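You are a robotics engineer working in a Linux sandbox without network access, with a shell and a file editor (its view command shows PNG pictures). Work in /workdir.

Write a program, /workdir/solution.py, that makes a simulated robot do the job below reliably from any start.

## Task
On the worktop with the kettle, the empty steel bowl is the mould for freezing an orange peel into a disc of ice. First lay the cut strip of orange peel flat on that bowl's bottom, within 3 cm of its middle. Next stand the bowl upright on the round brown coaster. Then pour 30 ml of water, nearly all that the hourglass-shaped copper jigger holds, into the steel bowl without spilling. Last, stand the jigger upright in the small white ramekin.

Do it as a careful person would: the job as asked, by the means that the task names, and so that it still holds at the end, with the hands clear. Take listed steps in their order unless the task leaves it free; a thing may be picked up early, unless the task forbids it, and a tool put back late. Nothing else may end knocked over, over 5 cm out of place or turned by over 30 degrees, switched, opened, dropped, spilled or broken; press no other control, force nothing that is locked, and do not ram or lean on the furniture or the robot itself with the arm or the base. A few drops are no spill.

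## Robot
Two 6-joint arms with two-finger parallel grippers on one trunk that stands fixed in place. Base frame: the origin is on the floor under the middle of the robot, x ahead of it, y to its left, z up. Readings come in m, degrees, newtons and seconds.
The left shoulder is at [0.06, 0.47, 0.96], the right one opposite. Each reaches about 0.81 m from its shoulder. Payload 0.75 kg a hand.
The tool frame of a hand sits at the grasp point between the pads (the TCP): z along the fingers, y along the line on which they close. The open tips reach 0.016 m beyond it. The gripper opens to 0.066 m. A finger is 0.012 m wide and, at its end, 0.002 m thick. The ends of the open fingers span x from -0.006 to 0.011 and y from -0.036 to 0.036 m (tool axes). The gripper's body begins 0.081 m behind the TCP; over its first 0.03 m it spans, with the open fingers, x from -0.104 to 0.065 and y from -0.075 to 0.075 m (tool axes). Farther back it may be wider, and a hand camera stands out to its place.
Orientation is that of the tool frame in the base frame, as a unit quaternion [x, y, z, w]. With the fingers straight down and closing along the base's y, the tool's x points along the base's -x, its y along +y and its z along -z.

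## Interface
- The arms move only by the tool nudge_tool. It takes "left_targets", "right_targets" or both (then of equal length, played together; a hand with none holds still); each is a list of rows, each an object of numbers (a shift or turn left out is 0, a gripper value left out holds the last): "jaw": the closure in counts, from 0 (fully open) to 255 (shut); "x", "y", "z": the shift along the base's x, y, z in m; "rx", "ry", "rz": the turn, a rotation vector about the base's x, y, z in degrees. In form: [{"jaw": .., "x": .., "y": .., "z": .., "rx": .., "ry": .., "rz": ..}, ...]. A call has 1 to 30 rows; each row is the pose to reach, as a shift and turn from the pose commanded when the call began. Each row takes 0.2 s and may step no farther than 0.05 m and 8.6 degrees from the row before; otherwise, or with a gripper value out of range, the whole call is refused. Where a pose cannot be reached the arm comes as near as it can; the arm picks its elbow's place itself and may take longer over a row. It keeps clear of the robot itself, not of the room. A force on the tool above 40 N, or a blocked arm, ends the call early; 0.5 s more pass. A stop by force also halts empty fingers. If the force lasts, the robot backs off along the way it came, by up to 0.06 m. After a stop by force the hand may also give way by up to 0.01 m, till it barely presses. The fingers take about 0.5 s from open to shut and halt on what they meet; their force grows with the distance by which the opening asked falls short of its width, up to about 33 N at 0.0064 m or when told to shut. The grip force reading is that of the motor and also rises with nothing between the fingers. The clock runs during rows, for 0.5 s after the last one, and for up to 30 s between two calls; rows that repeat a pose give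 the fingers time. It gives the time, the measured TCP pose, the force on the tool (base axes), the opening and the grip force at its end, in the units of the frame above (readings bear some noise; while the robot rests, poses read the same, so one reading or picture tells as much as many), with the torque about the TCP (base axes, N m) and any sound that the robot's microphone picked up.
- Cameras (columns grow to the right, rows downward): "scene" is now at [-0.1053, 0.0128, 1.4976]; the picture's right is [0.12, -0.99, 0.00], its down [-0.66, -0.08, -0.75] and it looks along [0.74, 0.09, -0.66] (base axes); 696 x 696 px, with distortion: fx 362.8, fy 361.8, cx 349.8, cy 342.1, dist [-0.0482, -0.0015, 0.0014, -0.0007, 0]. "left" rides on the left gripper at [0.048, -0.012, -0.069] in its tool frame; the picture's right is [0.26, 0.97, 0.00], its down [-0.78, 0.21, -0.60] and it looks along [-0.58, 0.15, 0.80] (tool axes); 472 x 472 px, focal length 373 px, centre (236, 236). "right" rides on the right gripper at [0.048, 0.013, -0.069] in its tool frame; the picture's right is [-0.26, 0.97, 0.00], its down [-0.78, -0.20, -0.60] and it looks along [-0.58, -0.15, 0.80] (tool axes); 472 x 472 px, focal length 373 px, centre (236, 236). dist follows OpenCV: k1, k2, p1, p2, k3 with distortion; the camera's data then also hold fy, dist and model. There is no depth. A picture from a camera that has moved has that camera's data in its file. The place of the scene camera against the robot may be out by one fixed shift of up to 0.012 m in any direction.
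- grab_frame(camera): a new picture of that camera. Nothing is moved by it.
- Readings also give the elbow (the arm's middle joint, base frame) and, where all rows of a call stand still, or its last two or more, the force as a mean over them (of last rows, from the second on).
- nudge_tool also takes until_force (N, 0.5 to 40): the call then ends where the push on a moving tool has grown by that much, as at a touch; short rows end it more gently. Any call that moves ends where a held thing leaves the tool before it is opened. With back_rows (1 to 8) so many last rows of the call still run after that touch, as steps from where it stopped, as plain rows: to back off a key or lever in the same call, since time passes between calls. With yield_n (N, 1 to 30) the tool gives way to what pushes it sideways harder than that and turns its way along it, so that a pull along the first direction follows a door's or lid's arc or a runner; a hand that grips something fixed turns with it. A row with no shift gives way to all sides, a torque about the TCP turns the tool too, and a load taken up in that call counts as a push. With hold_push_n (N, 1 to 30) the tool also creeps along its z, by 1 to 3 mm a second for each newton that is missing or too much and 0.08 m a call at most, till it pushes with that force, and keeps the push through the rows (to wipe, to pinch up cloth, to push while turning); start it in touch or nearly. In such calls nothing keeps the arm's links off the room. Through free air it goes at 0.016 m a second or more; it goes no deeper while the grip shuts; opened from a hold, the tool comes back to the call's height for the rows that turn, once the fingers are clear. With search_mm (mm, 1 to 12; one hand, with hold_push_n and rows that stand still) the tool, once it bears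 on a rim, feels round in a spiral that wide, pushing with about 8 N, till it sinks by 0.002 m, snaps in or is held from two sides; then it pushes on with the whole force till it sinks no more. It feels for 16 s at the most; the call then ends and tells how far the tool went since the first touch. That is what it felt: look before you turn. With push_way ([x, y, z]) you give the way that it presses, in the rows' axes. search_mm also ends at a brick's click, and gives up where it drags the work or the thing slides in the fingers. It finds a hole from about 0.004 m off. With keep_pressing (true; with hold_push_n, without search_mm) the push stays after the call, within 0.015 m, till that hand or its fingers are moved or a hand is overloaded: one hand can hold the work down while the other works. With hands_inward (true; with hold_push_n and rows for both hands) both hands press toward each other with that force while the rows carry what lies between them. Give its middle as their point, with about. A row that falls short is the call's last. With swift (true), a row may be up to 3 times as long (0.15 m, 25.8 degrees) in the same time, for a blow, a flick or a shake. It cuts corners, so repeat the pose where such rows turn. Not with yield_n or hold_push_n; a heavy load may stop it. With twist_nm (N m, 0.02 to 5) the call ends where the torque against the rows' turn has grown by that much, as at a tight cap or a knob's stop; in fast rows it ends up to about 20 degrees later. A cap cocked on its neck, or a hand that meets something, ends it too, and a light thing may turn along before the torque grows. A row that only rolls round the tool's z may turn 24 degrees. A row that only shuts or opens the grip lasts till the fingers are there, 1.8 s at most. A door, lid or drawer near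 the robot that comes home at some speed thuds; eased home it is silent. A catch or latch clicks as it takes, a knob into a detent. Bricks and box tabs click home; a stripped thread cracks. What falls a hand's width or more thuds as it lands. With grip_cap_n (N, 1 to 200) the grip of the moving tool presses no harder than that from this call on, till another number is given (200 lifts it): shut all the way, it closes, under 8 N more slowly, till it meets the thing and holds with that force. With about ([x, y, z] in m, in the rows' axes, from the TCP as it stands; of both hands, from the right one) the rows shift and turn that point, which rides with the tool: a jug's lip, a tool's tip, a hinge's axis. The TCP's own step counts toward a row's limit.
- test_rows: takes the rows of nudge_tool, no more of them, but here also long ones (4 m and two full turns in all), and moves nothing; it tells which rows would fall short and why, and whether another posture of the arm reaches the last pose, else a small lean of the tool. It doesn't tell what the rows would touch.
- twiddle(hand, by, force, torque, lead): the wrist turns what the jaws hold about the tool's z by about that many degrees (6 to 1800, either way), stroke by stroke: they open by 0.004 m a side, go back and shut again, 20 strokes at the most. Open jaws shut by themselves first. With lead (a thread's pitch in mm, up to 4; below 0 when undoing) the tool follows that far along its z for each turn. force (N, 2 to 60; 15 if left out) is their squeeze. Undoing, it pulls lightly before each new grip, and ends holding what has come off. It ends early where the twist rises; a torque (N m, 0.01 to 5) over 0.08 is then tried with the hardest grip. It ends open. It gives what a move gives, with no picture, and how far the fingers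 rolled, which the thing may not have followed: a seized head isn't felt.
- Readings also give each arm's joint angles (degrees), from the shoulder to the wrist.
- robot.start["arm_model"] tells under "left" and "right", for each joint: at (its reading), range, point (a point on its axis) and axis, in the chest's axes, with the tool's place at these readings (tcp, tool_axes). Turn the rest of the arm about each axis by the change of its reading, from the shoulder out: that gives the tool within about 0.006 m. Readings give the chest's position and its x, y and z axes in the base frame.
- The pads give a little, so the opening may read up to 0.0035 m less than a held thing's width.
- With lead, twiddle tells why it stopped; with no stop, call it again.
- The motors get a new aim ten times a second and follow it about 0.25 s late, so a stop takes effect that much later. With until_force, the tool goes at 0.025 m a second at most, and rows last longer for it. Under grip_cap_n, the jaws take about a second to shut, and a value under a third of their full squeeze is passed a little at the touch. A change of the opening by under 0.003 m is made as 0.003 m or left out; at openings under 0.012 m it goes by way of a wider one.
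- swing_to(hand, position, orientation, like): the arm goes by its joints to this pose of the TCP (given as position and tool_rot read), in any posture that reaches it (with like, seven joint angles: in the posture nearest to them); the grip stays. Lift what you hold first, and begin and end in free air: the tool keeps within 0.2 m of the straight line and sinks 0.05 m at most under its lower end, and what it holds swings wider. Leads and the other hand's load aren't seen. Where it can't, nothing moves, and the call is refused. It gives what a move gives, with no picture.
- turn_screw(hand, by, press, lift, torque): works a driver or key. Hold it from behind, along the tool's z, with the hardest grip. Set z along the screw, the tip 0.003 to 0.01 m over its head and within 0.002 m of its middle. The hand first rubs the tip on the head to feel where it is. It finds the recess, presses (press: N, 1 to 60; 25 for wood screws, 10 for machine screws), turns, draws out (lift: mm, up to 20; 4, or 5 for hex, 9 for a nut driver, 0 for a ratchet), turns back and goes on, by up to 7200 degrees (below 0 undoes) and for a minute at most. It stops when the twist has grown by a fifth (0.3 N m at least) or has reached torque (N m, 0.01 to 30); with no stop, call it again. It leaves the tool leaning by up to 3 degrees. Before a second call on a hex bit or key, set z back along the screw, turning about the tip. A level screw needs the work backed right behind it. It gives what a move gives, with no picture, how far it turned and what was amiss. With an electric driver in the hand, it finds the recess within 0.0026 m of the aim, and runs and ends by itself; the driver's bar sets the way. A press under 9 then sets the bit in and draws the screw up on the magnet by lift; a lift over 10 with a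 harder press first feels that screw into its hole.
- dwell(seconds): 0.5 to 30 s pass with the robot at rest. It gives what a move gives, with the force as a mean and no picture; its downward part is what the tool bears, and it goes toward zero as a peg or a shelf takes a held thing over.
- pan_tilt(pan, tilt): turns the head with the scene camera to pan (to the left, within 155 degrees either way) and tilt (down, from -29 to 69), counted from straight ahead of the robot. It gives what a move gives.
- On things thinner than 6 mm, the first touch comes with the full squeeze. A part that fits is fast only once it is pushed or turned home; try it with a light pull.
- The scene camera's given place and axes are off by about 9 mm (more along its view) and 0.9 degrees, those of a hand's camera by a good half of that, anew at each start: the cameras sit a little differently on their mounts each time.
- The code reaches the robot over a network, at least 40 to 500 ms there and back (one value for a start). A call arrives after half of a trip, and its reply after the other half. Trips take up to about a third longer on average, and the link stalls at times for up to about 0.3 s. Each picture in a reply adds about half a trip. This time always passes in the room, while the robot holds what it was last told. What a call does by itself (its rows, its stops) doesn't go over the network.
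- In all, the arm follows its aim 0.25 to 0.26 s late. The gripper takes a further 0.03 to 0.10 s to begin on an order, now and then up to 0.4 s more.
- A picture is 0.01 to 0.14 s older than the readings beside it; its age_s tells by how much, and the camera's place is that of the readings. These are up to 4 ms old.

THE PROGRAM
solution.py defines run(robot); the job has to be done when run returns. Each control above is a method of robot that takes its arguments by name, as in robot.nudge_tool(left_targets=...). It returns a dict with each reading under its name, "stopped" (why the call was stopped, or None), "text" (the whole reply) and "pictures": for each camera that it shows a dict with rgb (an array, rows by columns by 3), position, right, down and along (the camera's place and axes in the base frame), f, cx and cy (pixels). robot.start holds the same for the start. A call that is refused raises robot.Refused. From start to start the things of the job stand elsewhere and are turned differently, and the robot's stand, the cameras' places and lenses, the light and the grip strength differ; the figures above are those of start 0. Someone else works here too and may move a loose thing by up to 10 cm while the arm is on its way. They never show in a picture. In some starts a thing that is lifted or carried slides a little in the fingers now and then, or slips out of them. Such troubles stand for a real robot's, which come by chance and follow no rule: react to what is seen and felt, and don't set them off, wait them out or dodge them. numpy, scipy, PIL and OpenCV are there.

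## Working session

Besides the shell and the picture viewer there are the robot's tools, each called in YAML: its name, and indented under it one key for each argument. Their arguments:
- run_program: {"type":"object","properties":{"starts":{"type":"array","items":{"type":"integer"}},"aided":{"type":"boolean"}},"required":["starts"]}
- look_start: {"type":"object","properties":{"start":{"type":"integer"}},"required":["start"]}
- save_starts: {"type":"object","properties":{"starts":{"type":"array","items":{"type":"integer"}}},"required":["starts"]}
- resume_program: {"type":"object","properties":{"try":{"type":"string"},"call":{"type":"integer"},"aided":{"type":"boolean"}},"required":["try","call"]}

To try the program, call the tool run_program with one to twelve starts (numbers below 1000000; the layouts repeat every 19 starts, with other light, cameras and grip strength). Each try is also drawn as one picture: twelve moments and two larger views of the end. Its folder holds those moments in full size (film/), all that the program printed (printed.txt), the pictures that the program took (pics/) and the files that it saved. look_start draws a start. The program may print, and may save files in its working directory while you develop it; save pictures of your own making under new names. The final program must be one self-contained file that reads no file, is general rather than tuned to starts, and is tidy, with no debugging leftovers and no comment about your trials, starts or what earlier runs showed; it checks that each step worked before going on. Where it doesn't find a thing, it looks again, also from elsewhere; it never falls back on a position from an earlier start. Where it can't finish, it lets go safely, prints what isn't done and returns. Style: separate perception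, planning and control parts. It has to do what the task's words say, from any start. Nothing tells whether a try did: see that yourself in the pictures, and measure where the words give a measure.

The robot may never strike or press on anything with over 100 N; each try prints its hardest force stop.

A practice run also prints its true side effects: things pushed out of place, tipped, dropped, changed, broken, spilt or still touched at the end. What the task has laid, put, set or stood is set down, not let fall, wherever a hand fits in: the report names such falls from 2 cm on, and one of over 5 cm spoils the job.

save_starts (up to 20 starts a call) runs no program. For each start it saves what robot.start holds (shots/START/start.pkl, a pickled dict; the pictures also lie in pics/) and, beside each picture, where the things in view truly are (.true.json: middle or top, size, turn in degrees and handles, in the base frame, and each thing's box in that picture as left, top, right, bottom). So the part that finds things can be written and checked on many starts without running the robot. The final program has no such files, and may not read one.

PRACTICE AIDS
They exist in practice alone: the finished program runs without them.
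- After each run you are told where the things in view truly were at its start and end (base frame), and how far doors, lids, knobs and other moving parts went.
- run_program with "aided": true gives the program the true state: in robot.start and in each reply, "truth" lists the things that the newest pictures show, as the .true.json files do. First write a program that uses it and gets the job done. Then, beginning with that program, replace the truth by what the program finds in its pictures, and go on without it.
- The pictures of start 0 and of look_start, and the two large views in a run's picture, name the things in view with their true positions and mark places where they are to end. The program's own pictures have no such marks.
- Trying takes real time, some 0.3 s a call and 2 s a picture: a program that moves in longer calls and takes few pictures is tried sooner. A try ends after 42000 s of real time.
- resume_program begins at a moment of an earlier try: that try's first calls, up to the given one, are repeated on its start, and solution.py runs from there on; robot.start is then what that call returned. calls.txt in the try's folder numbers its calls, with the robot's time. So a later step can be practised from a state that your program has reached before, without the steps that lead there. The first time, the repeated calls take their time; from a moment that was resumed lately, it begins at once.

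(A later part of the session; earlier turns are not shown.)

```bash
cd /workdir; cat src/a_*.py src/b_*.py
```

```text
"""Peel into the steel bowl, bowl onto the coaster, 30 ml from the jigger into the bowl, jigger into the ramekin.

The left hand moves the peel and the bowl; the jigger is worked by the hand that reaches it better.
Lengths are in m, angles in degrees and positions in the base frame, unless a docstring says otherwise.

Parts:  geometry -> perception (Picture, Shape, World, View, Eyes) -> planning (Planner)
        -> control (Link, Arm) -> the job (Job).
"""
import itertools
from collections import namedtuple

import cv2
import numpy as np
from scipy.ndimage import gaussian_filter1d, map_coordinates, maximum_filter
from scipy.optimize import least_squares
from scipy.spatial.transform import Rotation

TOP = 0.91              # height of the worktop
UP = np.array([0.0, 0.0, 1.0])
OPEN = 0.066            # widest opening of a gripper
TIP = 0.016             # the fingertips reach this far beyond the TCP


class Trouble(Exception):
    """A step cannot be finished."""


class Halted(Trouble):
    """The robot has ended a move early."""


# ======================================================================================================
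# Geometry
# ======================================================================================================

def unit(v):
    v = np.asarray(v, float)
    return v / np.maximum(np.linalg.norm(v, axis=-1, keepdims=True), 1e-12)


def turn(rotvec):
    """Rotation matrix of a rotation vector in degrees."""
    return Rotation.from_rotvec(rotvec, degrees=True).as_matrix()


def rotvec(matrix):
    return Rotation.from_matrix(matrix).as_rotvec(degrees=True)


def heading(v):
    return np.degrees(np.arctan2(v[1], v[0]))


def level(azimuth):
    """Level unit vector with that heading."""
    return np.array([np.cos(np.radians(azimuth)), np.sin(np.radians(azimuth)), 0.0])


def at_height(point, z):
    return np.array([point[0], point[1], z])


def gap(a, b):
    """Level distance of two points."""
    return float(np.hypot(a[0] - b[0], a[1] - b[1]))


def angle_between(a, b):
    return float(np.degrees(np.arccos(np.clip(unit(a) @ unit(b), -1, 1))))


def aligning(a, b):
    """The smallest rotation that takes direction a to direction b."""
    return turn(unit(np.cross(a, b)) * angle_between(a, b))


def pointing(azimuth, pitch):
    """Tool axes with the fingers along `azimuth`, `pitch` below level, and closing level."""
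    return about_z(azimuth) @ about_y(90 + pitch)


class Pose(namedtuple("Pose", "p R")):
    """A place p and axes R (as columns)."""

    def __matmul__(self, other):
        return Pose(self.p + self.R @ other.p, self.R @ other.R)

    def inverse(self):
        return Pose(-self.R.T @ self.p, self.R.T)

    def to_outer(self, points):
        return np.asarray(points) @ self.R.T + self.p

    def to_inner(self, points):
        return (np.asarray(points) - self.p) @ self.R

    def shifted(self, by):
        return Pose(self.p + by, self.R)

    def towards(self, other, part):
        return Pose(self.p + (other.p - self.p) * part, turn(rotvec(other.R @ self.R.T) * part) @ self.R)

    def apart(self, other):
        """Distance and angle to another pose."""
        return np.linalg.norm(other.p - self.p), np.linalg.norm(rotvec(other.R @ self.R.T))


def standing(foot):
    return Pose(np.asarray(foot, float), np.eye(3))


# ======================================================================================================
# The robot's build
# ======================================================================================================

SHOULDERS = {"left": np.array([0.06, 0.47, 0.96]), "right": np.array([0.06, -0.47, 0.96])}
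UPPER_ARM, FOREARM, HAND, ELBOW_SET = 0.3059, 0.3, 0.1997, 11.27
JOINT_RANGE = np.array([[-170, 170], [-100, 66], [28, 172], [-168, 168], [13, 123], [-170, 170]])


def about_y(angle):
    c, s = np.cos(np.radians(angle)), np.sin(np.radians(angle))
    return np.array([[c, 0, s], [0, 1, 0], [-s, 0, c]])


def about_z(angle):
    c, s = np.cos(np.radians(angle)), np.sin(np.radians(angle))
    return np.array([[c, -s, 0], [s, c, 0], [0, 0, 1]])


def arm_chain(side, q):
    """Elbow, wrist and tool pose at the six joint angles q."""
    swing = about_z(q[0])
    forearm = swing @ about_y(q[1] + q[2])
    tool = forearm @ about_z(q[3]) @ about_y(q[4]) @ about_z(q[5])
    elbow = SHOULDERS[side] + UPPER_ARM * (swing @ about_y(q[1] + ELBOW_SET))[:, 2]
    wrist = elbow + FOREARM * forearm[:, 2]
    return elbow, wrist, Pose(wrist + HAND * tool[:, 2], tool)


def tool_pose(side, q):
    return arm_chain(side, q)[2]


def joints_for(side, pose):
    """Joint angles with the elbow up; they lie outside JOINT_RANGE if the pose is out of reach."""
    wrist = pose.p - HAND * pose.R[:, 2] - SHOULDERS[side]
    bend = np.arccos(np.clip((wrist @ wrist - UPPER_ARM ** 2 - FOREARM ** 2) / (2 * UPPER_ARM * FOREARM), -1, 1))
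    lean = (np.arctan2(np.hypot(*wrist[:2]), wrist[2])
            - np.arctan2(FOREARM * np.sin(bend), UPPER_ARM + FOREARM * np.cos(bend)))
    swing, lean, bend = heading(wrist), np.degrees(lean), np.degrees(bend)
    rest = (about_z(swing) @ about_y(lean + bend)).T @ pose.R
    roll = heading(rest[:, 2])
    rest = about_z(-roll) @ rest
    return np.array([swing, lean - ELBOW_SET, bend + ELBOW_SET, roll,
                     heading([rest[2, 2], rest[0, 2]]), heading([rest[1, 1], rest[1, 0]])])


def joint_room(q):
    """Least angle by which the joints stay inside their range."""
    return float(np.minimum(q - JOINT_RANGE[:, 0], JOINT_RANGE[:, 1] - q).min())


def box_points(*ranges):
    return np.array(list(itertools.product(*(np.linspace(a, b, int((b - a) / 0.025) + 2) for a, b in ranges))))


GRIPPER_PARTS = [box_points((-0.03, 0.03), (-0.075, 0.075), (-0.111, -0.081)),      # rail
                 box_points((0.03, 0.068), (-0.033, 0.033), (-0.111, -0.062)),      # camera
                 box_points((-0.104, -0.03), (-0.03, 0.03), (-0.125, -0.081)),      # bracket
                 box_points((-0.04, 0.04), (-0.04, 0.04), (-0.21, -0.111))]         # motor


def finger_corners(width, side):
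    """Corners of one finger in the tool frame: four at its tip, then four at its root."""
    inner = side * width / 2
    tip = [(x, inner + side * t, TIP) for x in (0.0075, -0.002) for t in (0, 0.002)]
    root = [(0.0205, inner, -0.05), (0.0205, inner + side * 0.0305, -0.05),
            (-0.0164, inner, -0.05), (-0.0164, inner + side * 0.0305, -0.05)]
    return np.array(tip + root)


def finger_points(width):
    fingers = [finger_corners(width, side) for side in (-1, 1)]
    return np.vstack([c[:4] + (c[4:] - c[:4]) * part for c in fingers for part in np.linspace(0, 1.25, 8)])


def link_points(start, end):
    """Points that wrap one link of an arm."""
    corners = 0.028 * np.array(list(itertools.product((-1, 1), repeat=3)))
    return (np.linspace(start, end, 7)[:, None] + corners).reshape(-1, 3)


# ======================================================================================================
# Perception: pictures and the shapes in them
# ======================================================================================================

class Lens:
    """Maps between camera axes (right, down, along) and pixels."""

    def __init__(self, data):
        self.focal = np.array([data["f"], data.get("fy", data["f"])])
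        self.centre = np.array([data["cx"], data["cy"]]) - 0.5
        self.dist = np.asarray(data.get("dist", np.zeros(5)), float)

    def pixels(self, points):
        depth = np.maximum(points[..., 2], 1e-3)
        x, y = np.clip(points[..., 0] / depth, -2, 2), np.clip(points[..., 1] / depth, -2, 2)
        if self.dist.any():
            k1, k2, p1, p2, k3 = self.dist
            r2 = np.minimum(x * x + y * y, 2.5)
            gain = 1 + r2 * (k1 + r2 * (k2 + r2 * k3))
            x, y = (x * gain + 2 * p1 * x * y + p2 * (r2 + 2 * x * x),
                    y * gain + p1 * (r2 + 2 * y * y) + 2 * p2 * x * y)
        return np.stack([x, y], -1) * self.focal + self.centre

    def rays(self, pixels):
        flat = (np.asarray(pixels, float).reshape(-1, 1, 2) - self.centre) / self.focal
        flat = cv2.undistortPoints(flat, np.eye(3), self.dist)[:, 0]
        return unit(np.column_stack([flat, np.ones(len(flat))]))


def band(x, low, high, soft):
    """1 between low and high, falling to 0 over `soft` outside."""
    return np.clip(np.minimum(x - low, high - x) / soft + 1, 0, 1)


class Picture:
    """One camera picture as white-balanced log channels, with the camera's best known pose."""

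    def __init__(self, data):
        self.lens = Lens(data)
        self.camera = Pose(np.asarray(data["position"], float), Rotation.from_matrix(
            np.column_stack([data["right"], data["down"], data["along"]])).as_matrix())
        self.rgb = np.asarray(data["rgb"])
        log = np.log(cv2.GaussianBlur(self.rgb.astype(np.float32), (0, 0), 0.7) + 10)
        channels = np.dstack([log.mean(2), log[..., 0] - log[..., 1], log[..., 1] - log[..., 2]])
        pale = np.hypot(channels[..., 1], channels[..., 2]) < 0.4
        pale &= channels[..., 0] >= np.percentile(channels[..., 0][pale], 75)
        self.channels = channels - np.median(channels[pale], axis=0)
        self.hidden = np.zeros(self.rgb.shape[:2], np.uint8)
        self.materials = self._materials()
        self._edge_maps = {}

    def _materials(self):
        light, red, yellow = cv2.split(cv2.GaussianBlur(self.channels, (0, 0), 0.8))
        chroma, hue = np.hypot(red, yellow), np.degrees(np.arctan2(yellow, red))
        return {
            "peel": band(chroma, 0.36, 3, 0.12) * band(hue, 69, 95, 4) * band(light, -1.5, 1, 0.2),
            "cork": band(chroma, 0.26, 0.65, 0.12) * band(hue, 47, 64, 8) * band(light, -1.2, 0, 0.3),
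            "copper": band(chroma, 0.18, 0.7, 0.1) * band(hue, 15, 42, 8),
            "fruit": band(chroma, 0.75, 3, 0.15) * band(hue, 35, 66, 4) * band(light, -1.3, 1, 0.2),
            "steel": band(chroma, 0, 0.25, 0.15) * band(light, -4, -0.4, 0.25),
            "china": band(chroma, 0, 0.09, 0.06) * band(light, -0.6, 0.15, 0.2),
            "black": band(chroma, 0, 0.25, 0.15) * band(light, -4, -1.1, 0.3),
        }

    def project(self, points):
        return self.lens.pixels(self.camera.to_inner(points))

    def on_level(self, pixels, z):
        """Where the rays through these pixels meet the level plane at height z."""
        rays = self.lens.rays(pixels) @ self.camera.R.T
        return self.camera.p + rays * ((z - self.camera.p[2]) / np.minimum(rays[:, 2:], -1e-3))

    def pixels_per_metre(self, point):
        return self.lens.focal[0] / max(self.camera.to_inner(point)[2], 0.03)

    def hide(self, pixels, margin):
        """Marks the convex hull of these pixels as covered by something else."""
        hull = cv2.convexHull(np.round(pixels).astype(np.int32))
        cv2.fillConvexPoly(self.hidden, hull, 1)
        cv2.polylines(self.hidden, [hull], True, 1, int(2 * margin + 1))

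    def look_up(self, image, pixels):
        """Values of an image of any size at these pixels of the picture."""
        zoom = image.shape[1] / self.rgb.shape[1]
        at = ((pixels + 0.5) * zoom).astype(int)
        return image[np.clip(at[..., 1], 0, image.shape[0] - 1), np.clip(at[..., 0], 0, image.shape[1] - 1)]

    def shows(self, pixels):
        inside = ((pixels > 2) & (pixels < np.array(self.rgb.shape[1::-1]) - 3)).all(-1)
        return inside & (self.look_up(self.hidden, pixels) == 0)

    def edge_map(self, zoom, weights, faint):
        """Edge directions as doubled-angle vectors, of length near 1 where the contrast is over `faint`."""
        key = (round(zoom, 1), weights, faint)
        if key not in self._edge_maps:
            small = cv2.resize(self.channels * np.float32(weights), None, fx=key[0], fy=key[0],
                               interpolation=cv2.INTER_AREA)
            gx, gy = (cv2.Sobel(small, cv2.CV_32F, dx, 1 - dx) / 4 for dx in (1, 0))
            xx, yy, xy = (gx * gx).sum(2), (gy * gy).sum(2), (gx * gy).sum(2)
            doubled = np.dstack([xx - yy, 2 * xy]) / (xx + yy + faint ** 2)[..., None]
            self._edge_maps[key] = cv2.GaussianBlur(doubled, (0, 0), 0.9)
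        return self._edge_maps[key]

    def edges_near(self, pixels, normals, reach, weights, faint):
        """Offset along each normal to the clearest edge within `reach` pixels, and whether there is one."""
        steps = np.arange(-reach - 1.0, reach + 1.01, 0.5)
        sideways = np.linspace(-1, 1, 5) * (1.5 + reach / 6)
        tangents = normals[:, ::-1] * [-1, 1]
        at = (pixels[:, None, None] + steps[:, None, None] * normals[:, None, None]
              + sideways[:, None] * tangents[:, None, None])
        strength = 0
        for channel, weight in enumerate(weights):
            if weight:
                profile = map_coordinates(self.channels[..., channel], [at[..., 1], at[..., 0]],
                                          order=1, mode="nearest").mean(2)
                strength = strength + (weight * (profile[:, 4:] - profile[:, :-4])) ** 2
        strength, steps = np.sqrt(strength), steps[2:-2]
        peak = (strength[:, 1:-1] >= strength[:, :-2]) & (strength[:, 1:-1] > strength[:, 2:])
        merit = peak * np.sqrt(strength[:, 1:-1]) * np.exp(-0.5 * (steps[1:-1] / reach) ** 2)
        best, rows = merit.argmax(1) + 1, np.arange(len(pixels))
        before, here, after = (strength[rows, best + k] for k in (-1, 0, 1))
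        offsets = steps[best] + 0.25 * (after - before) / np.maximum(2 * here - before - after, 1e-6)
        return offsets, (merit.max(1) > 0) & (here > faint) & (np.abs(offsets) <= reach)


class Shape:
    """A thing that is round about its own z axis, with its origin in the middle of its foot.

    profile: (height, radius) from foot to top.  rings: (height, radius) of circles that show as edges.
    sides: height ranges whose outline shows as an edge.  probes: (height, radius) of circles on which
    `material` is seen.  weights: of the picture's channels for its edges.  grain: step of a search.
    """

    def __init__(self, profile, rings, sides, probes, material, weights, faint, grain):
        self.heights, self.radii = np.array(profile).T
        self.rings, self.sides, self.probes = rings, sides, probes
        self.material, self.weights, self.faint, self.grain = material, weights, faint, grain
        self.height, self.radius = self.heights[-1], self.radii.max()

    def radius_at(self, height):
        return np.interp(height, self.heights, self.radii)

    @staticmethod
    def circle(height, radius, count):
        angles = np.linspace(0, 2 * np.pi, count, endpoint=False)
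        return np.column_stack([radius * np.cos(angles), radius * np.sin(angles), np.full(count, height)])

    def surface(self, count=12):
        return np.vstack([self.circle(h, r, count) for h, r in zip(self.heights, self.radii)])

    def _unhidden(self, points, eye):
        way = unit(eye - points)[:, None] * np.linspace(0.004, 0.13, 33)[:, None] + points[:, None]
        within = np.hypot(way[..., 0], way[..., 1]) < self.radius_at(way[..., 2]) - 0.0008
        return ~(within & (way[..., 2] > 0) & (way[..., 2] < self.height)).any(1)

    def outline(self, eye, spacing):
        """Points and tangents of the edges that are seen from `eye`, all in the thing's own frame."""
        points, tangents = [], []
        for height, radius in self.rings:
            ring = self.circle(height, radius, int(2 * np.pi * radius / spacing))
            points.append(ring)
            tangents.append(np.cross(UP, ring) / radius)
        for (low, high), side in itertools.product(self.sides, (-1, 1)):
            h = np.arange(low, high, spacing * 0.6)
            r = self.radius_at(h)
            slope = (self.radius_at(h + 1e-4) - r) / 1e-4
            cosine = (r - slope * (h - eye[2])) / np.hypot(*eye[:2])
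            angle = np.arctan2(eye[1], eye[0]) + side * np.arccos(np.clip(cosine, -1, 1))
            x, y, real = np.cos(angle), np.sin(angle), np.abs(cosine) < 0.95
            points.append(np.column_stack([r * x, r * y, h])[real])
            tangents.append(unit(np.column_stack([slope * x, slope * y, np.ones(len(h))]))[real])
        points, tangents = np.vstack(points), np.vstack(tangents)
        seen = self._unhidden(points, eye)
        return points[seen], tangents[seen]

    def probe_points(self):
        return np.vstack([self.circle(h, r, 12) for h, r in self.probes])


SHAPES = {
    "bowl": Shape([(0, 0.045), (0.008, 0.062), (0.022, 0.074), (0.04, 0.079), (0.055, 0.081)],
                  rings=[(0.055, 0.081)], sides=[], probes=[(0.055, 0.072), (0.055, 0.045)],
                  material="steel", weights=(1, 0, 0), faint=0.09, grain=0.005),
    "coaster": Shape([(0, 0.05), (0.006, 0.05)], rings=[(0.004, 0.05)], sides=[],
                     probes=[(0.006, 0.042), (0.006, 0.022)],
                     material="cork", weights=(0.4, 2, 2), faint=0.15, grain=0.004),
    "ramekin": Shape([(0, 0.041), (0.04, 0.0443), (0.046, 0.0448)],
                     rings=[(0.046, 0.041), (0.045, 0.0448), (0.001, 0.041)], sides=[(0.006, 0.04)],
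                     probes=[(0.046, 0.03), (0.02, 0.035)],
                     material="china", weights=(1, 0, 0), faint=0.03, grain=0.003),
    "jigger": Shape([(0, 0.0195), (0.0467, 0.0107), (0.0507, 0.0107), (0.121, 0.0225)],
                    rings=[(0.121, 0.0225), (0, 0.0195)], sides=[(0.003, 0.044), (0.054, 0.119)],
                    probes=[(0.012, 0.013), (0.03, 0.01), (0.065, 0.01), (0.085, 0.012)],
                    material="copper", weights=(0.6, 2, 2), faint=0.12, grain=0.003),
    "kettle": Shape([(0, 0.0895), (0.02, 0.0895), (0.021, 0.078), (0.06, 0.076), (0.215, 0.06)],
                    rings=[(0.001, 0.0895), (0.215, 0.06)], sides=[(0.07, 0.19)], probes=[(0.012, 0.086), (0.218, 0.03)],
                    material="black", weights=(1, 0, 0), faint=0.15, grain=0.008),
}
FLOORS = {"bowl": 0.003, "coaster": 0.006, "ramekin": 0.008}     # height at which they bear other things

Sighting = namedtuple("Sighting", "pose middle covariance quality share")


def projected_edges(picture, points, tangents):
    pixels = picture.project(points)
    along = unit(picture.project(points + 0.0005 * tangents) - pixels)
    return pixels, along[..., ::-1] * [1, -1]


def material_share(picture, shape, points):
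    pixels = picture.project(points)
    shown = picture.shows(pixels)
    share = (picture.look_up(picture.materials[shape.material], pixels) * shown).sum(-1)
    return np.minimum(1, 1.6 * share / np.maximum(shown.sum(-1), 3))


def likely_feet(picture, shape, foot, reach, lifts, count):
    """The places within `reach` of `foot` at which the standing shape matches best, as (merit, foot)."""
    points, tangents = shape.outline(picture.camera.p - foot, 0.2 * shape.radius)
    axis = np.arange(-reach, reach + 1e-6, shape.grain)
    feet = foot + np.stack(np.meshgrid(axis, axis, lifts, indexing="ij"), -1)
    colour = material_share(picture, shape, feet[..., None, :] + shape.probe_points()[::2])
    hopeful = colour > 0.4
    if not hopeful.any():
        return []
    pixels, normals = projected_edges(picture, feet[hopeful][:, None] + points, tangents)
    zoom = np.clip(1.6 / (shape.grain * picture.pixels_per_metre(foot)), 0.1, 1)
    edges = picture.look_up(picture.edge_map(zoom, shape.weights, shape.faint), pixels)
    x, y = normals[..., 0], normals[..., 1]
    shown = picture.shows(pixels)
    agreement = ((edges[..., 0] * (x * x - y * y) + edges[..., 1] * 2 * x * y) * shown).sum(1)
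    merit = np.zeros(colour.shape)
    merit[hopeful] = colour[hopeful] * agreement / (shown.sum(1) + 0.2 * len(points))
    peaks = (merit == maximum_filter(merit, (5, 5, 2 * len(lifts)))) & (merit > 0.08)
    return sorted(zip(merit[peaks], feet[peaks]), key=lambda pair: -pair[0])[:count]


def fit_shape(picture, shape, start, slack, reach):
    """Moves the shape from pose `start` onto the picture's edges that lie within `reach` (m) of its own.

    slack: how far it may shift (3 values) and tilt (2 values, about its own x and y).  The Sighting tells
    the pose, the middle of the edges with its covariance, how well they match and what share is in view.
    """
    def moved(change):
        change = change * slack
        pivot = UP * shape.height / 2
        tilt = start.R @ turn([change[3], change[4], 0])
        return Pose(start.to_outer(pivot) + change[:3] - tilt @ pivot, tilt)

    slack, change = np.asarray(slack, float), np.zeros(5)
    scale = picture.pixels_per_metre(start.to_outer(UP * shape.height / 2))
    fine = max(2.0, 0.0012 * scale)
    for window in np.geomspace(max(reach * scale, 1.5 * fine), fine, 5):
        pose = moved(change)
        points, tangents = shape.outline(pose.to_inner(picture.camera.p), max(0.06 * shape.radius, 2.5 / scale))
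        pixels, normals = projected_edges(picture, pose.to_outer(points), tangents @ pose.R.T)
        shown = picture.shows(pixels)
        offsets, found = picture.edges_near(pixels, normals, window, shape.weights, shape.faint)
        used = shown & found
        if used.sum() < 12:
            return None
        targets = (pixels + normals * offsets[:, None])[used]
        noise = max(0.3 * window, 0.6)

        def misses(trial):
            return ((picture.project(moved(trial).to_outer(points[used])) - targets) * normals[used]).sum(1)

        for _ in range(3):
            miss = misses(change)
            slopes = np.column_stack([(misses(change + 1e-3 * e) - miss) / 1e-3 for e in np.eye(5)])
            trust = min(1, 16 / len(points)) / noise ** 2 / (1 + (miss / noise) ** 2)
            stiffness = (slopes.T * trust) @ slopes + np.eye(5)
            change = change - np.linalg.solve(stiffness, (slopes.T * trust) @ miss + change)
    pose = moved(change)
    matched = np.exp(-0.5 * (misses(change) / (0.5 * fine)) ** 2).sum() / shown.sum()
    quality = matched * material_share(picture, shape, pose.to_outer(shape.probe_points()))
    covariance = (np.linalg.inv(stiffness) * np.outer(slack, slack))[:3, :3]
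    return Sighting(pose, points[used, 2].mean(), covariance, float(quality), shown.mean())


def find_shape(picture, shape, feet, reach, lifts=(0.0,)):
    """The best Sighting of the standing shape within `reach` of any of `feet`, or None."""
    guesses = [guess for foot in feet for guess in likely_feet(picture, shape, foot, reach, lifts, 3)]
    best, best_merit = None, 0
    for merit, foot in sorted(guesses, key=lambda pair: -pair[0])[:3]:
        seen = fit_shape(picture, shape, standing(foot), [0.03, 0.03, 0.02, 1.5, 1.5], 1.3 * shape.grain)
        if seen and merit * seen.quality > best_merit:
            best, best_merit = seen, merit * seen.quality
    return best and (best, best_merit)


def straight_edges(picture):
    """Long straight edges as normals of their planes through the camera, mid rays and lengths in pixels."""
    grey = cv2.cvtColor(picture.rgb, cv2.COLOR_RGB2GRAY)
    grey = np.clip(grey * (200 / max(np.percentile(grey, 85), 40)), 0, 255).astype(np.uint8)
    found = cv2.createLineSegmentDetector().detect(grey)[0]
    ends = np.zeros((0, 2, 2)) if found is None else found.reshape(-1, 2, 2).astype(float)
    lengths = np.linalg.norm(ends[:, 0] - ends[:, 1], axis=1)
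    keep = (lengths > 25) & picture.shows(ends.mean(1))
    keep &= picture.shows(0.85 * ends + 0.15 * ends[:, ::-1]).all(1)
    if not keep.any():
        return np.zeros((0, 3)), np.zeros((0, 3)), np.zeros(0)
    first, last = picture.lens.rays(ends[keep, 0]), picture.lens.rays(ends[keep, 1])
    return unit(np.cross(first, last)), unit(first + last), lengths[keep]


def locate_fingers(picture, width):
    """Shift by which the fingers lie off their place, for a picture posed in the tool frame, or None."""
    points, tangents = [], []
    for side in (-1, 1):
        corner = finger_corners(width, side)
        for a, b, end, count in ((1, 5, 0.35, 10), (0, 2, 0.88, 6), (2, 6, 0.75, 14)):
            part = np.linspace(0.12 * end, end, count)[:, None]
            points.append(corner[a] + (corner[b] - corner[a]) * part)
            tangents.append(np.tile(unit(corner[b] - corner[a]), (count, 1)))
    points, tangents = np.vstack(points), np.vstack(tangents)
    across = np.arange(-0.016, 0.0161, 0.001)
    grid = np.stack(np.meshgrid(across, across, np.arange(-0.027, 0.0271, 0.003)), -1).reshape(-1, 3)
    grid = grid @ picture.camera.R.T
    pixels, normals = projected_edges(picture, points + grid[:, None], tangents)
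    edges = picture.look_up(picture.edge_map(0.3, (1, 0, 0), 0.3), pixels)
    x, y = normals[..., 0], normals[..., 1]
    shift = grid[(edges[..., 0] * (x * x - y * y) + edges[..., 1] * 2 * x * y).sum(1).argmax()]
    for window in (9, 5, 3):
        pixels, normals = projected_edges(picture, points + shift, tangents)
        offsets, found = picture.edges_near(pixels, normals, window, (1, 0, 0), 0.3)
        targets = pixels + normals * offsets[:, None]
        fit = least_squares(lambda s: ((picture.project(points + s) - targets) * normals).sum(1) * found,
                            shift, loss="cauchy", f_scale=window / 4, x_scale=1e-3)
        shift = fit.x
    return shift if np.mean(found & (np.abs(fit.fun) < 1.2)) > 0.55 else None


Patch = namedtuple("Patch", "middle outline whole")


def find_patches(picture, material, z):
    """The patches of a material as convex outlines on the level z, with their areas, largest first."""
    mask = ((picture.materials[material] > 0.5) & (picture.hidden == 0)).astype(np.uint8)
    labels = cv2.connectedComponents(mask)[1]
    for label in 1 + np.flatnonzero(np.bincount(labels.ravel())[1:] > 30):
        red = picture.rgb[..., 0][labels == label]
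        mask[labels == label] = red > 0.6 * np.percentile(red, 80)      # leaves out a mirror image in steel
    mask = cv2.morphologyEx(mask, cv2.MORPH_CLOSE, np.ones((3, 3), np.uint8))
    patches = []
    for contour in cv2.findContours(mask, cv2.RETR_EXTERNAL, cv2.CHAIN_APPROX_NONE)[0]:
        if len(contour) < 20:
            continue
        outline = picture.on_level(cv2.convexHull(contour)[:, 0], z)
        moments = cv2.moments(np.float32(1000 * outline[:, :2]))
        if moments["m00"] > 0:
            middle = np.array([moments["m10"], moments["m01"]]) / moments["m00"] / 1000
            fringe = contour + 3 * np.array([[1, 0], [-1, 0], [0, 1], [0, -1]])
            whole = picture.shows(fringe).all(1).mean() > 0.93
            patches.append((moments["m00"] / 1e6, Patch(at_height(middle, z), outline, whole)))
    return sorted(patches, key=lambda pair: -pair[0])


def find_peel(picture, near, reach):
    """The Patch of the peel within `reach` of the point `near`, or None."""
    for area, patch in find_patches(picture, "peel", near[2]):
        length = 2 * np.linalg.norm(patch.outline - patch.middle, axis=1).max()
        around = picture.project(patch.middle + 1.3 * (patch.outline - patch.middle))
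        on_fruit = picture.look_up(picture.materials["fruit"], around).mean() > 0.15
        if 0.0019 < area < 0.0036 and length < 0.095 and gap(patch.middle, near) < reach and not on_fruit:
            return patch
    return None


def long_axis(outline):
    """Heading across which an outline is narrowest, and its width there."""
    headings = np.arange(-90, 90, 2.0)
    widths = np.array([np.ptp(outline @ level(h + 90)) for h in headings])
    return headings[gaussian_filter1d(widths, 4, mode="wrap").argmin()], widths.min()


JIGGER_BOTTOM, JIGGER_WALL = 0.0507, 0.0007


def water_height(picture, pose, lowest, highest):
    """Height of the water in the jigger at `pose` above its foot, or None if no clear line is seen in that range."""
    shape, eye = SHAPES["jigger"], pose.to_inner(picture.camera.p)
    away = np.array([level(heading(-eye) + a) for a in np.linspace(-65, 65, 40)])
    heights = np.arange(0.088, 0.1195, 0.00025)
    rings = (shape.radius_at(heights) - JIGGER_WALL)[:, None, None] * away + heights[:, None, None] * UP
    pixels = picture.project(pose.to_outer(rings))
    wall = np.dstack([map_coordinates(picture.channels[..., k], [pixels[..., 1], pixels[..., 0]], order=1)
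                      for k in range(3)])
    step = np.linalg.norm(gaussian_filter1d(wall, 1.5, axis=0, order=1), axis=2)
    line = np.sqrt(step).mean(1)
    best = np.where((heights > lowest) & (heights < highest), line, 0).argmax()
    peak = line[best] == line[best - 3:best + 4].max()
    return heights[best] if peak and line[best] > 1.3 * np.median(line) else None
```

```bash
cd /workdir; cat src/c_*.py
```

```text
# ======================================================================================================
# Perception: what is known of the things, the cameras and the joints
# ======================================================================================================

THINGS = ("peel", "bowl", "coaster", "jigger", "ramekin")
JOINT_SLOP = np.array([0.12, 0.2, 0.2, 0.5, 0.5, 0.6])      # share of a joint's error that varies with posture
Load = namedtuple("Load", "name pose")                      # a held thing and its pose in the tool frame


class World:
    """A Kalman filter over the errors of cameras and joints and the places of the things."""

    def __init__(self):
        spreads = {"room": [1.0], "scene camera": [0.012] * 3 + [1.0] * 3}
        for side in SHOULDERS:
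            spreads[side + " camera"] = [0.007] * 3 + [0.55] * 3
            spreads[side + " joints"] = [0.7, 0.8, 0.8, 2, 2, 3]
            spreads[side + " slop"] = list(JOINT_SLOP)
        spreads.update({name: [1.0, 1.0] for name in THINGS})
        ends = np.cumsum([len(spread) for spread in spreads.values()])
        self.slots = {key: np.arange(end - len(spreads[key]), end) for key, end in zip(spreads, ends)}
        self.state = np.zeros(ends[-1])
        self.covariance = np.diag(np.concatenate(list(spreads.values())) ** 2)
        self.known = set()          # things whose place on the worktop is known
        self.fixtures = {}          # other obstacles, as (foot, radius, height)
        self.loads = {side: None for side in SHOULDERS}
        self.peel_axis, self.peel_width = 0.0, 0.0

    def foot(self, name, state=None):
        return at_height((self.state if state is None else state)[self.slots[name]], self.floor_under(name))

    def floor_under(self, name):
        bearers = {"peel": ("bowl", "coaster"), "bowl": ("coaster",), "jigger": ("ramekin", "coaster")}
        for bearer in bearers.get(name, ()):
            apart = gap(self.state[self.slots[name]], self.state[self.slots[bearer]])
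            if bearer in self.known and apart < SHAPES[bearer].radius:
                return self.floor_under(bearer) + FLOORS[bearer]
        return TOP

    def put(self, name, place, spread):
        self._blur(name, 0, spread)
        self.state[self.slots[name]] = place[:2]
        self.known.add(name)

    def joint_errors(self, side, state=None):
        state = self.state if state is None else state
        return state[self.slots[side + " joints"]] + state[self.slots[side + " slop"]]

    def arm_moved(self, side, degrees):
        keep = np.exp(-degrees / 40)
        self._blur(side + " slop", keep, JOINT_SLOP * np.sqrt(1 - keep ** 2))

    def head_moved(self):
        self._blur("scene camera", 1, [0.005] * 3 + [0.5] * 3)

    def _blur(self, key, keep, spread):
        slot = self.slots[key]
        self.state[slot] *= keep
        self.covariance[slot] *= keep
        self.covariance[:, slot] *= keep
        self.covariance[slot, slot] += np.square(spread)

    def _slopes(self, keys, function, state):
        value = function(state)
        slopes = np.zeros((len(value), len(state)))
        for index in np.concatenate([self.slots[key] for key in keys]):
            nudged = state.copy()
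            nudged[index] += 1e-4
            slopes[:, index] = (function(nudged) - value) / 1e-4
        return value, slopes

    def foresee(self, keys, function):
        """Value and covariance of a function of the state that depends on these slots."""
        value, slopes = self._slopes(keys, function, self.state)
        return value, slopes @ self.covariance @ slopes.T

    def surprise(self, keys, misses):
        value, spread = self.foresee(keys, misses)
        return float(np.sqrt(value @ np.linalg.solve(spread + np.eye(len(value)), value)))

    def correct(self, keys, misses, softness=(None, None)):
        """Takes in a measurement; misses(state) is counted in its standard deviations.

        There is one pass for each softness: the size from which on a miss counts as an outlier.
        """
        state = self.state
        for soft in softness:
            value, slopes = self._slopes(keys, misses, state)
            noise = np.ones(len(value)) if soft is None else 1 + (value / soft) ** 2
            spread = slopes @ self.covariance @ slopes.T + np.diag(noise)
            gain = np.linalg.solve(spread, slopes @ self.covariance).T
            state = self.state + gain @ (slopes @ (state - self.state) - value)
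        covariance = self.covariance - gain @ slopes @ self.covariance
        self.state, self.covariance = state, (covariance + covariance.T) / 2


class View:
    """A picture that is tied to the World: it is posed by the World's state and corrects it."""

    WORKTOP = [(x, y) for x in (0.33, 0.53, 0.73) for y in (-0.4, -0.2, 0.0, 0.2, 0.4)]

    def __init__(self, picture, world, camera, mount):
        self.picture, self.world, self.camera, self.mount = picture, world, camera, mount
        self.carrier = picture.camera @ mount.inverse()
        self.keys = [camera + " camera"]
        if camera in SHOULDERS:
            self.keys += [camera + " joints", camera + " slop"]
            self.joints = joints_for(camera, self.carrier)
        self.sightings = {}
        self.repose()

    def mount_at(self, state):
        error = state[self.world.slots[self.camera + " camera"]]
        return Pose(error[:3], turn(error[3:])) @ self.mount

    def camera_at(self, state):
        if self.camera not in SHOULDERS:
            return self.carrier @ self.mount_at(state)
        return tool_pose(self.camera, self.joints + self.world.joint_errors(self.camera, state)) @ self.mount_at(state)

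    def repose(self):
        self.picture.camera = self.camera_at(self.world.state)

    def hide(self, points, margin):
        if self.picture.camera.to_inner(points)[:, 2].min() > 0.005:
            self.picture.hide(self.picture.project(points), margin)

    def use_fingers(self, width):
        """Corrects the hand camera's mount by where the fingers show; tells whether they were found."""
        mount = self.picture.camera = self.mount_at(self.world.state)
        shift = locate_fingers(self.picture, width)
        if shift is not None:
            seen = mount.to_inner(shift)

            def misses(state):
                return (self.mount_at(state).to_inner(np.zeros(3)) - seen) / 0.001

            if self.world.surprise(self.keys[:1], misses) < 5:
                self.world.correct(self.keys[:1], misses)
        self.repose()
        return shift is not None

    def use_straight_edges(self):
        """Corrects the camera's turn by the edges that run along the room's axes."""
        normals, mids, lengths = straight_edges(self.picture)
        keys = self.keys + ["room"]

        def slants(state):
            axes = about_z(state[self.world.slots["room"][0]]) @ self.camera_at(state).R
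            return normals @ axes.T / np.sqrt(1.05 - (mids @ axes.T) ** 2)

        if len(lengths) < 2:
            return
        slant, spread = self.world.foresee(keys, lambda state: slants(state).ravel())
        noise = 0.004 + 0.35 / lengths
        doubt = np.sqrt(np.diag(spread)).reshape(-1, 3)
        off = np.abs(slant).reshape(-1, 3) / np.hypot(doubt, noise[:, None])
        rows = np.flatnonzero((off.min(1) < 3) & (np.sort(off, axis=1)[:, 1] > 3))
        axes = off.argmin(1)[rows]
        if len(rows) >= 2 and (len(rows) >= 6 or doubt[rows, axes].max() < 0.025):
            noise = noise[rows] * np.sqrt(np.maximum(1, np.bincount(axes)[axes] / 10))
            self.world.correct(keys, lambda state: slants(state)[rows, axes] / noise, (4, 2, 1, 1))
            self.repose()

    def _points(self, name):
        foot = self.world.foot(name)
        return foot + (Shape.circle(0.005, 0.03, 8) if name == "peel" else SHAPES[name].surface())

    def _share_shown(self, name):
        points = self._points(name)
        return (self.picture.shows(self.picture.project(points))
                & (self.picture.camera.to_inner(points)[:, 2] > 0.02)).mean()

    def _measure(self, name, feet, reach, lifts, least):
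        """A point of the thing as (its place, its height over the foot, its covariance), or None."""
        if name == "peel":
            patch = find_peel(self.picture, feet[0] + UP * 0.005, reach if len(feet) == 1 else 0.6)
            if not (patch and patch.whole):
                return None
            way = patch.middle - self.picture.camera.p
            if self.camera in SHOULDERS or name not in self.world.known:
                self.world.peel_axis, self.world.peel_width = long_axis(patch.outline)
            return patch.middle, 0.005, np.outer(way, way) * 0.2 ** 2 + np.eye(3) * 0.0015 ** 2
        found = find_shape(self.picture, SHAPES[name], feet, reach, lifts)
        if not found or found[1] < least or found[0].quality < 0.3:
            return None
        if found[0].share < (0.12 if reach < 0.06 and found[0].quality > 0.85 else 0.2):
            return None
        seen = self.sightings[name] = found[0]
        if any(gap(seen.pose.p, foot) < radius for foot, radius, _ in self.world.fixtures.values()):
            return None
        return seen.pose.to_outer(UP * seen.middle), seen.middle, seen.covariance

    def _take_in(self, name, point, height, covariance):
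        """Corrects the World by a measured point; only a clear sighting may tell it that a thing has moved."""
        camera, keys = self.picture.camera, self.keys + [name]
        seen = camera.to_inner(point)
        covariance = (camera.R.T @ covariance @ camera.R + np.outer(seen, seen) * 0.012 ** 2
                      + np.eye(3) * (0.0007 + 0.002 * seen[2]) ** 2)
        whiten = np.linalg.inv(np.linalg.cholesky(covariance))

        def misses(state):
            return whiten @ (self.camera_at(state).to_inner(self.world.foot(name, state) + UP * height) - seen)

        if name not in self.world.known or self.world.surprise(keys, misses) > 4:
            sighting = self.sightings.get(name)
            if sighting and name in self.world.known and sighting.quality * min(sighting.share, 0.5) < 0.25:
                return False
            self.world.put(name, point, 0.1)
            if self.world.surprise(keys, misses) > 3:
                whiten = whiten / self.world.surprise(keys, misses)
        self.world.correct(keys, misses)
        self.repose()
        return True

    def _spot(self, name, wanted):
        """Looks for one thing: at its place, then round about, and on the whole worktop if it is lost."""
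        found = None
        if name in self.world.known:
            foot, shown = self.world.foot(name), self._share_shown(name)
            _, spread = self.world.foresee(self.keys + [name],
                                           lambda state: self.camera_at(state).to_inner(self.world.foot(name, state)))
            reach = np.clip(2.5 * np.sqrt(np.trace(spread)), 0.012, 0.05)
            lifts = np.arange(-1, 1.1, 0.5) * reach / 2 if reach > 0.02 else (0.0,)
            if shown > 0.15:
                found = self._measure(name, [foot], reach + 0.01 * (name == "peel"), lifts, 0.1)
            if not found and (wanted or shown > 0.7):
                found = self._measure(name, [foot], 0.125, (0.0,), 0.2)
        elif wanted:
            feet = sorted((at_height(spot, TOP) for spot in self.WORKTOP), key=lambda foot: gap(foot, (0.5, 0)))
            found = self._measure(name, feet, 0.1, (-0.01, 0.01), 0.17)
        return bool(found) and self._take_in(name, *found)

    def spot_things(self, wanted):
        """Takes in all things that show, the nearest first, and returns their names."""
        def distance(name):
            if name not in self.world.known:
                return 0 if name == "peel" else 10
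            top = self._points(name)[:, 2].max()
            nested = 0.06 * (name in ("peel", "jigger"))
            return np.linalg.norm(at_height(self.world.foot(name), top) - self.picture.camera.p) - nested

        seen = set()
        for name in sorted(THINGS, key=distance):
            if self._spot(name, name in wanted):
                seen.add(name)
                if name != "peel":
                    self.hide(self._points(name), 1)
        return seen

    def spot_fixtures(self):
        feet = [at_height(spot, TOP) for spot in self.WORKTOP + [(0.53, -0.6), (0.73, -0.6)]]
        kettle = find_shape(self.picture, SHAPES["kettle"], feet, 0.1)
        if kettle and kettle[1] > 0.08:
            self.world.fixtures["kettle"] = (kettle[0].pose.p, 0.11, 0.25)
        fruit = [patch.middle for area, patch in find_patches(self.picture, "fruit", TOP + 0.06)
                 if area > 0.004 and np.linalg.norm(patch.middle[:2]) < 1.1]
        if fruit:
            self.world.fixtures["fruit"] = (at_height(fruit[0], TOP), 0.115, 0.09)


class Eyes:
    """Takes pictures and brings the World up to date with them."""

    def __init__(self, link, world):
        self.link, self.world = link, world
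        self.mounts = {}
        self.finger_checks = {side: 0 for side in SHOULDERS}

    def view(self, camera):
        """A new View in which the robot and what it holds are marked as hidden."""
        picture = Picture(self.link.picture(camera))
        if camera not in SHOULDERS:
            view = View(picture, self.world, camera, Pose(np.zeros(3), picture.camera.R))
            for side in SHOULDERS:
                elbow, wrist, tool = arm_chain(side, self.true_joints(side))
                for part in [link_points(SHOULDERS[side], elbow), link_points(elbow, wrist)]:
                    view.hide(part, 2)
                for part in GRIPPER_PARTS:
                    view.hide(tool.to_outer(part), 2)
        else:
            if camera not in self.mounts:
                self.mounts[camera] = self.link.pose(camera).inverse() @ picture.camera
            view = View(picture, self.world, camera, self.mounts[camera])
            if self.finger_checks[camera] < 3 and self.link.width(camera) > 0.045 and not self.world.loads[camera]:
                self.finger_checks[camera] += view.use_fingers(self.link.width(camera))
        for side in [camera] if camera in SHOULDERS else SHOULDERS:
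            tool = tool_pose(side, self.true_joints(side))
            for finger in (-1, 1):
                view.hide(tool.to_outer(finger_corners(self.link.width(side), finger)), 6 if side == camera else 2)
        return view

    def true_joints(self, side):
        return joints_for(side, self.link.pose(side)) + self.world.joint_errors(side)

    def look(self, camera, *wanted):
        """Looks at all things, and harder for the wanted ones; returns the View and the names of those seen."""
        view = self.view(camera)
        for side, load in self.world.loads.items():
            if load and camera in (side, "scene"):
                self._check_load(view, side, load)
        if camera not in SHOULDERS:
            view.use_straight_edges()
        seen = view.spot_things(wanted)
        if camera in SHOULDERS:
            view.use_straight_edges()
        return view, seen

    def peel_between_fingers(self, side):
        picture = self.view(side).picture
        spots = box_points((0.008, 0.034), (-0.015, 0.015), (TIP - 0.006, TIP + 0.006))
        pixels = picture.project(tool_pose(side, self.true_joints(side)).to_outer(spots))
        return picture.look_up(np.maximum(picture.materials["peel"], picture.materials["fruit"]), pixels).mean() > 0.15

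    def _check_load(self, view, side, load):
        """Follows a held thing that has slid in the fingers, and marks it as hidden."""
        tool = tool_pose(side, self.true_joints(side))
        if load.name == "peel":
            view.hide((tool @ load.pose).to_outer(box_points((-0.035, 0.035), (-0.025, 0.025), (0, 0.01))), 3)
            return
        shape, pose = SHAPES[load.name], tool @ load.pose
        seen = None
        if load.name == "jigger" and view.camera == side:
            seen = fit_shape(view.picture, shape, pose, [0.003] * 3 + [3, 5], 0.004)
        elif load.name == "bowl" and view.camera == "scene":
            seen = fit_shape(view.picture, shape, pose, [0.01, 0.01, 0.002, 3, 3], 0.015)
        if seen and seen.quality > (0.2 if load.name == "jigger" else 0.6):
            pose = seen.pose
            self.world.loads[side] = Load(load.name, tool.inverse() @ pose)
        view.hide(pose.to_outer(shape.surface()), 3)
```

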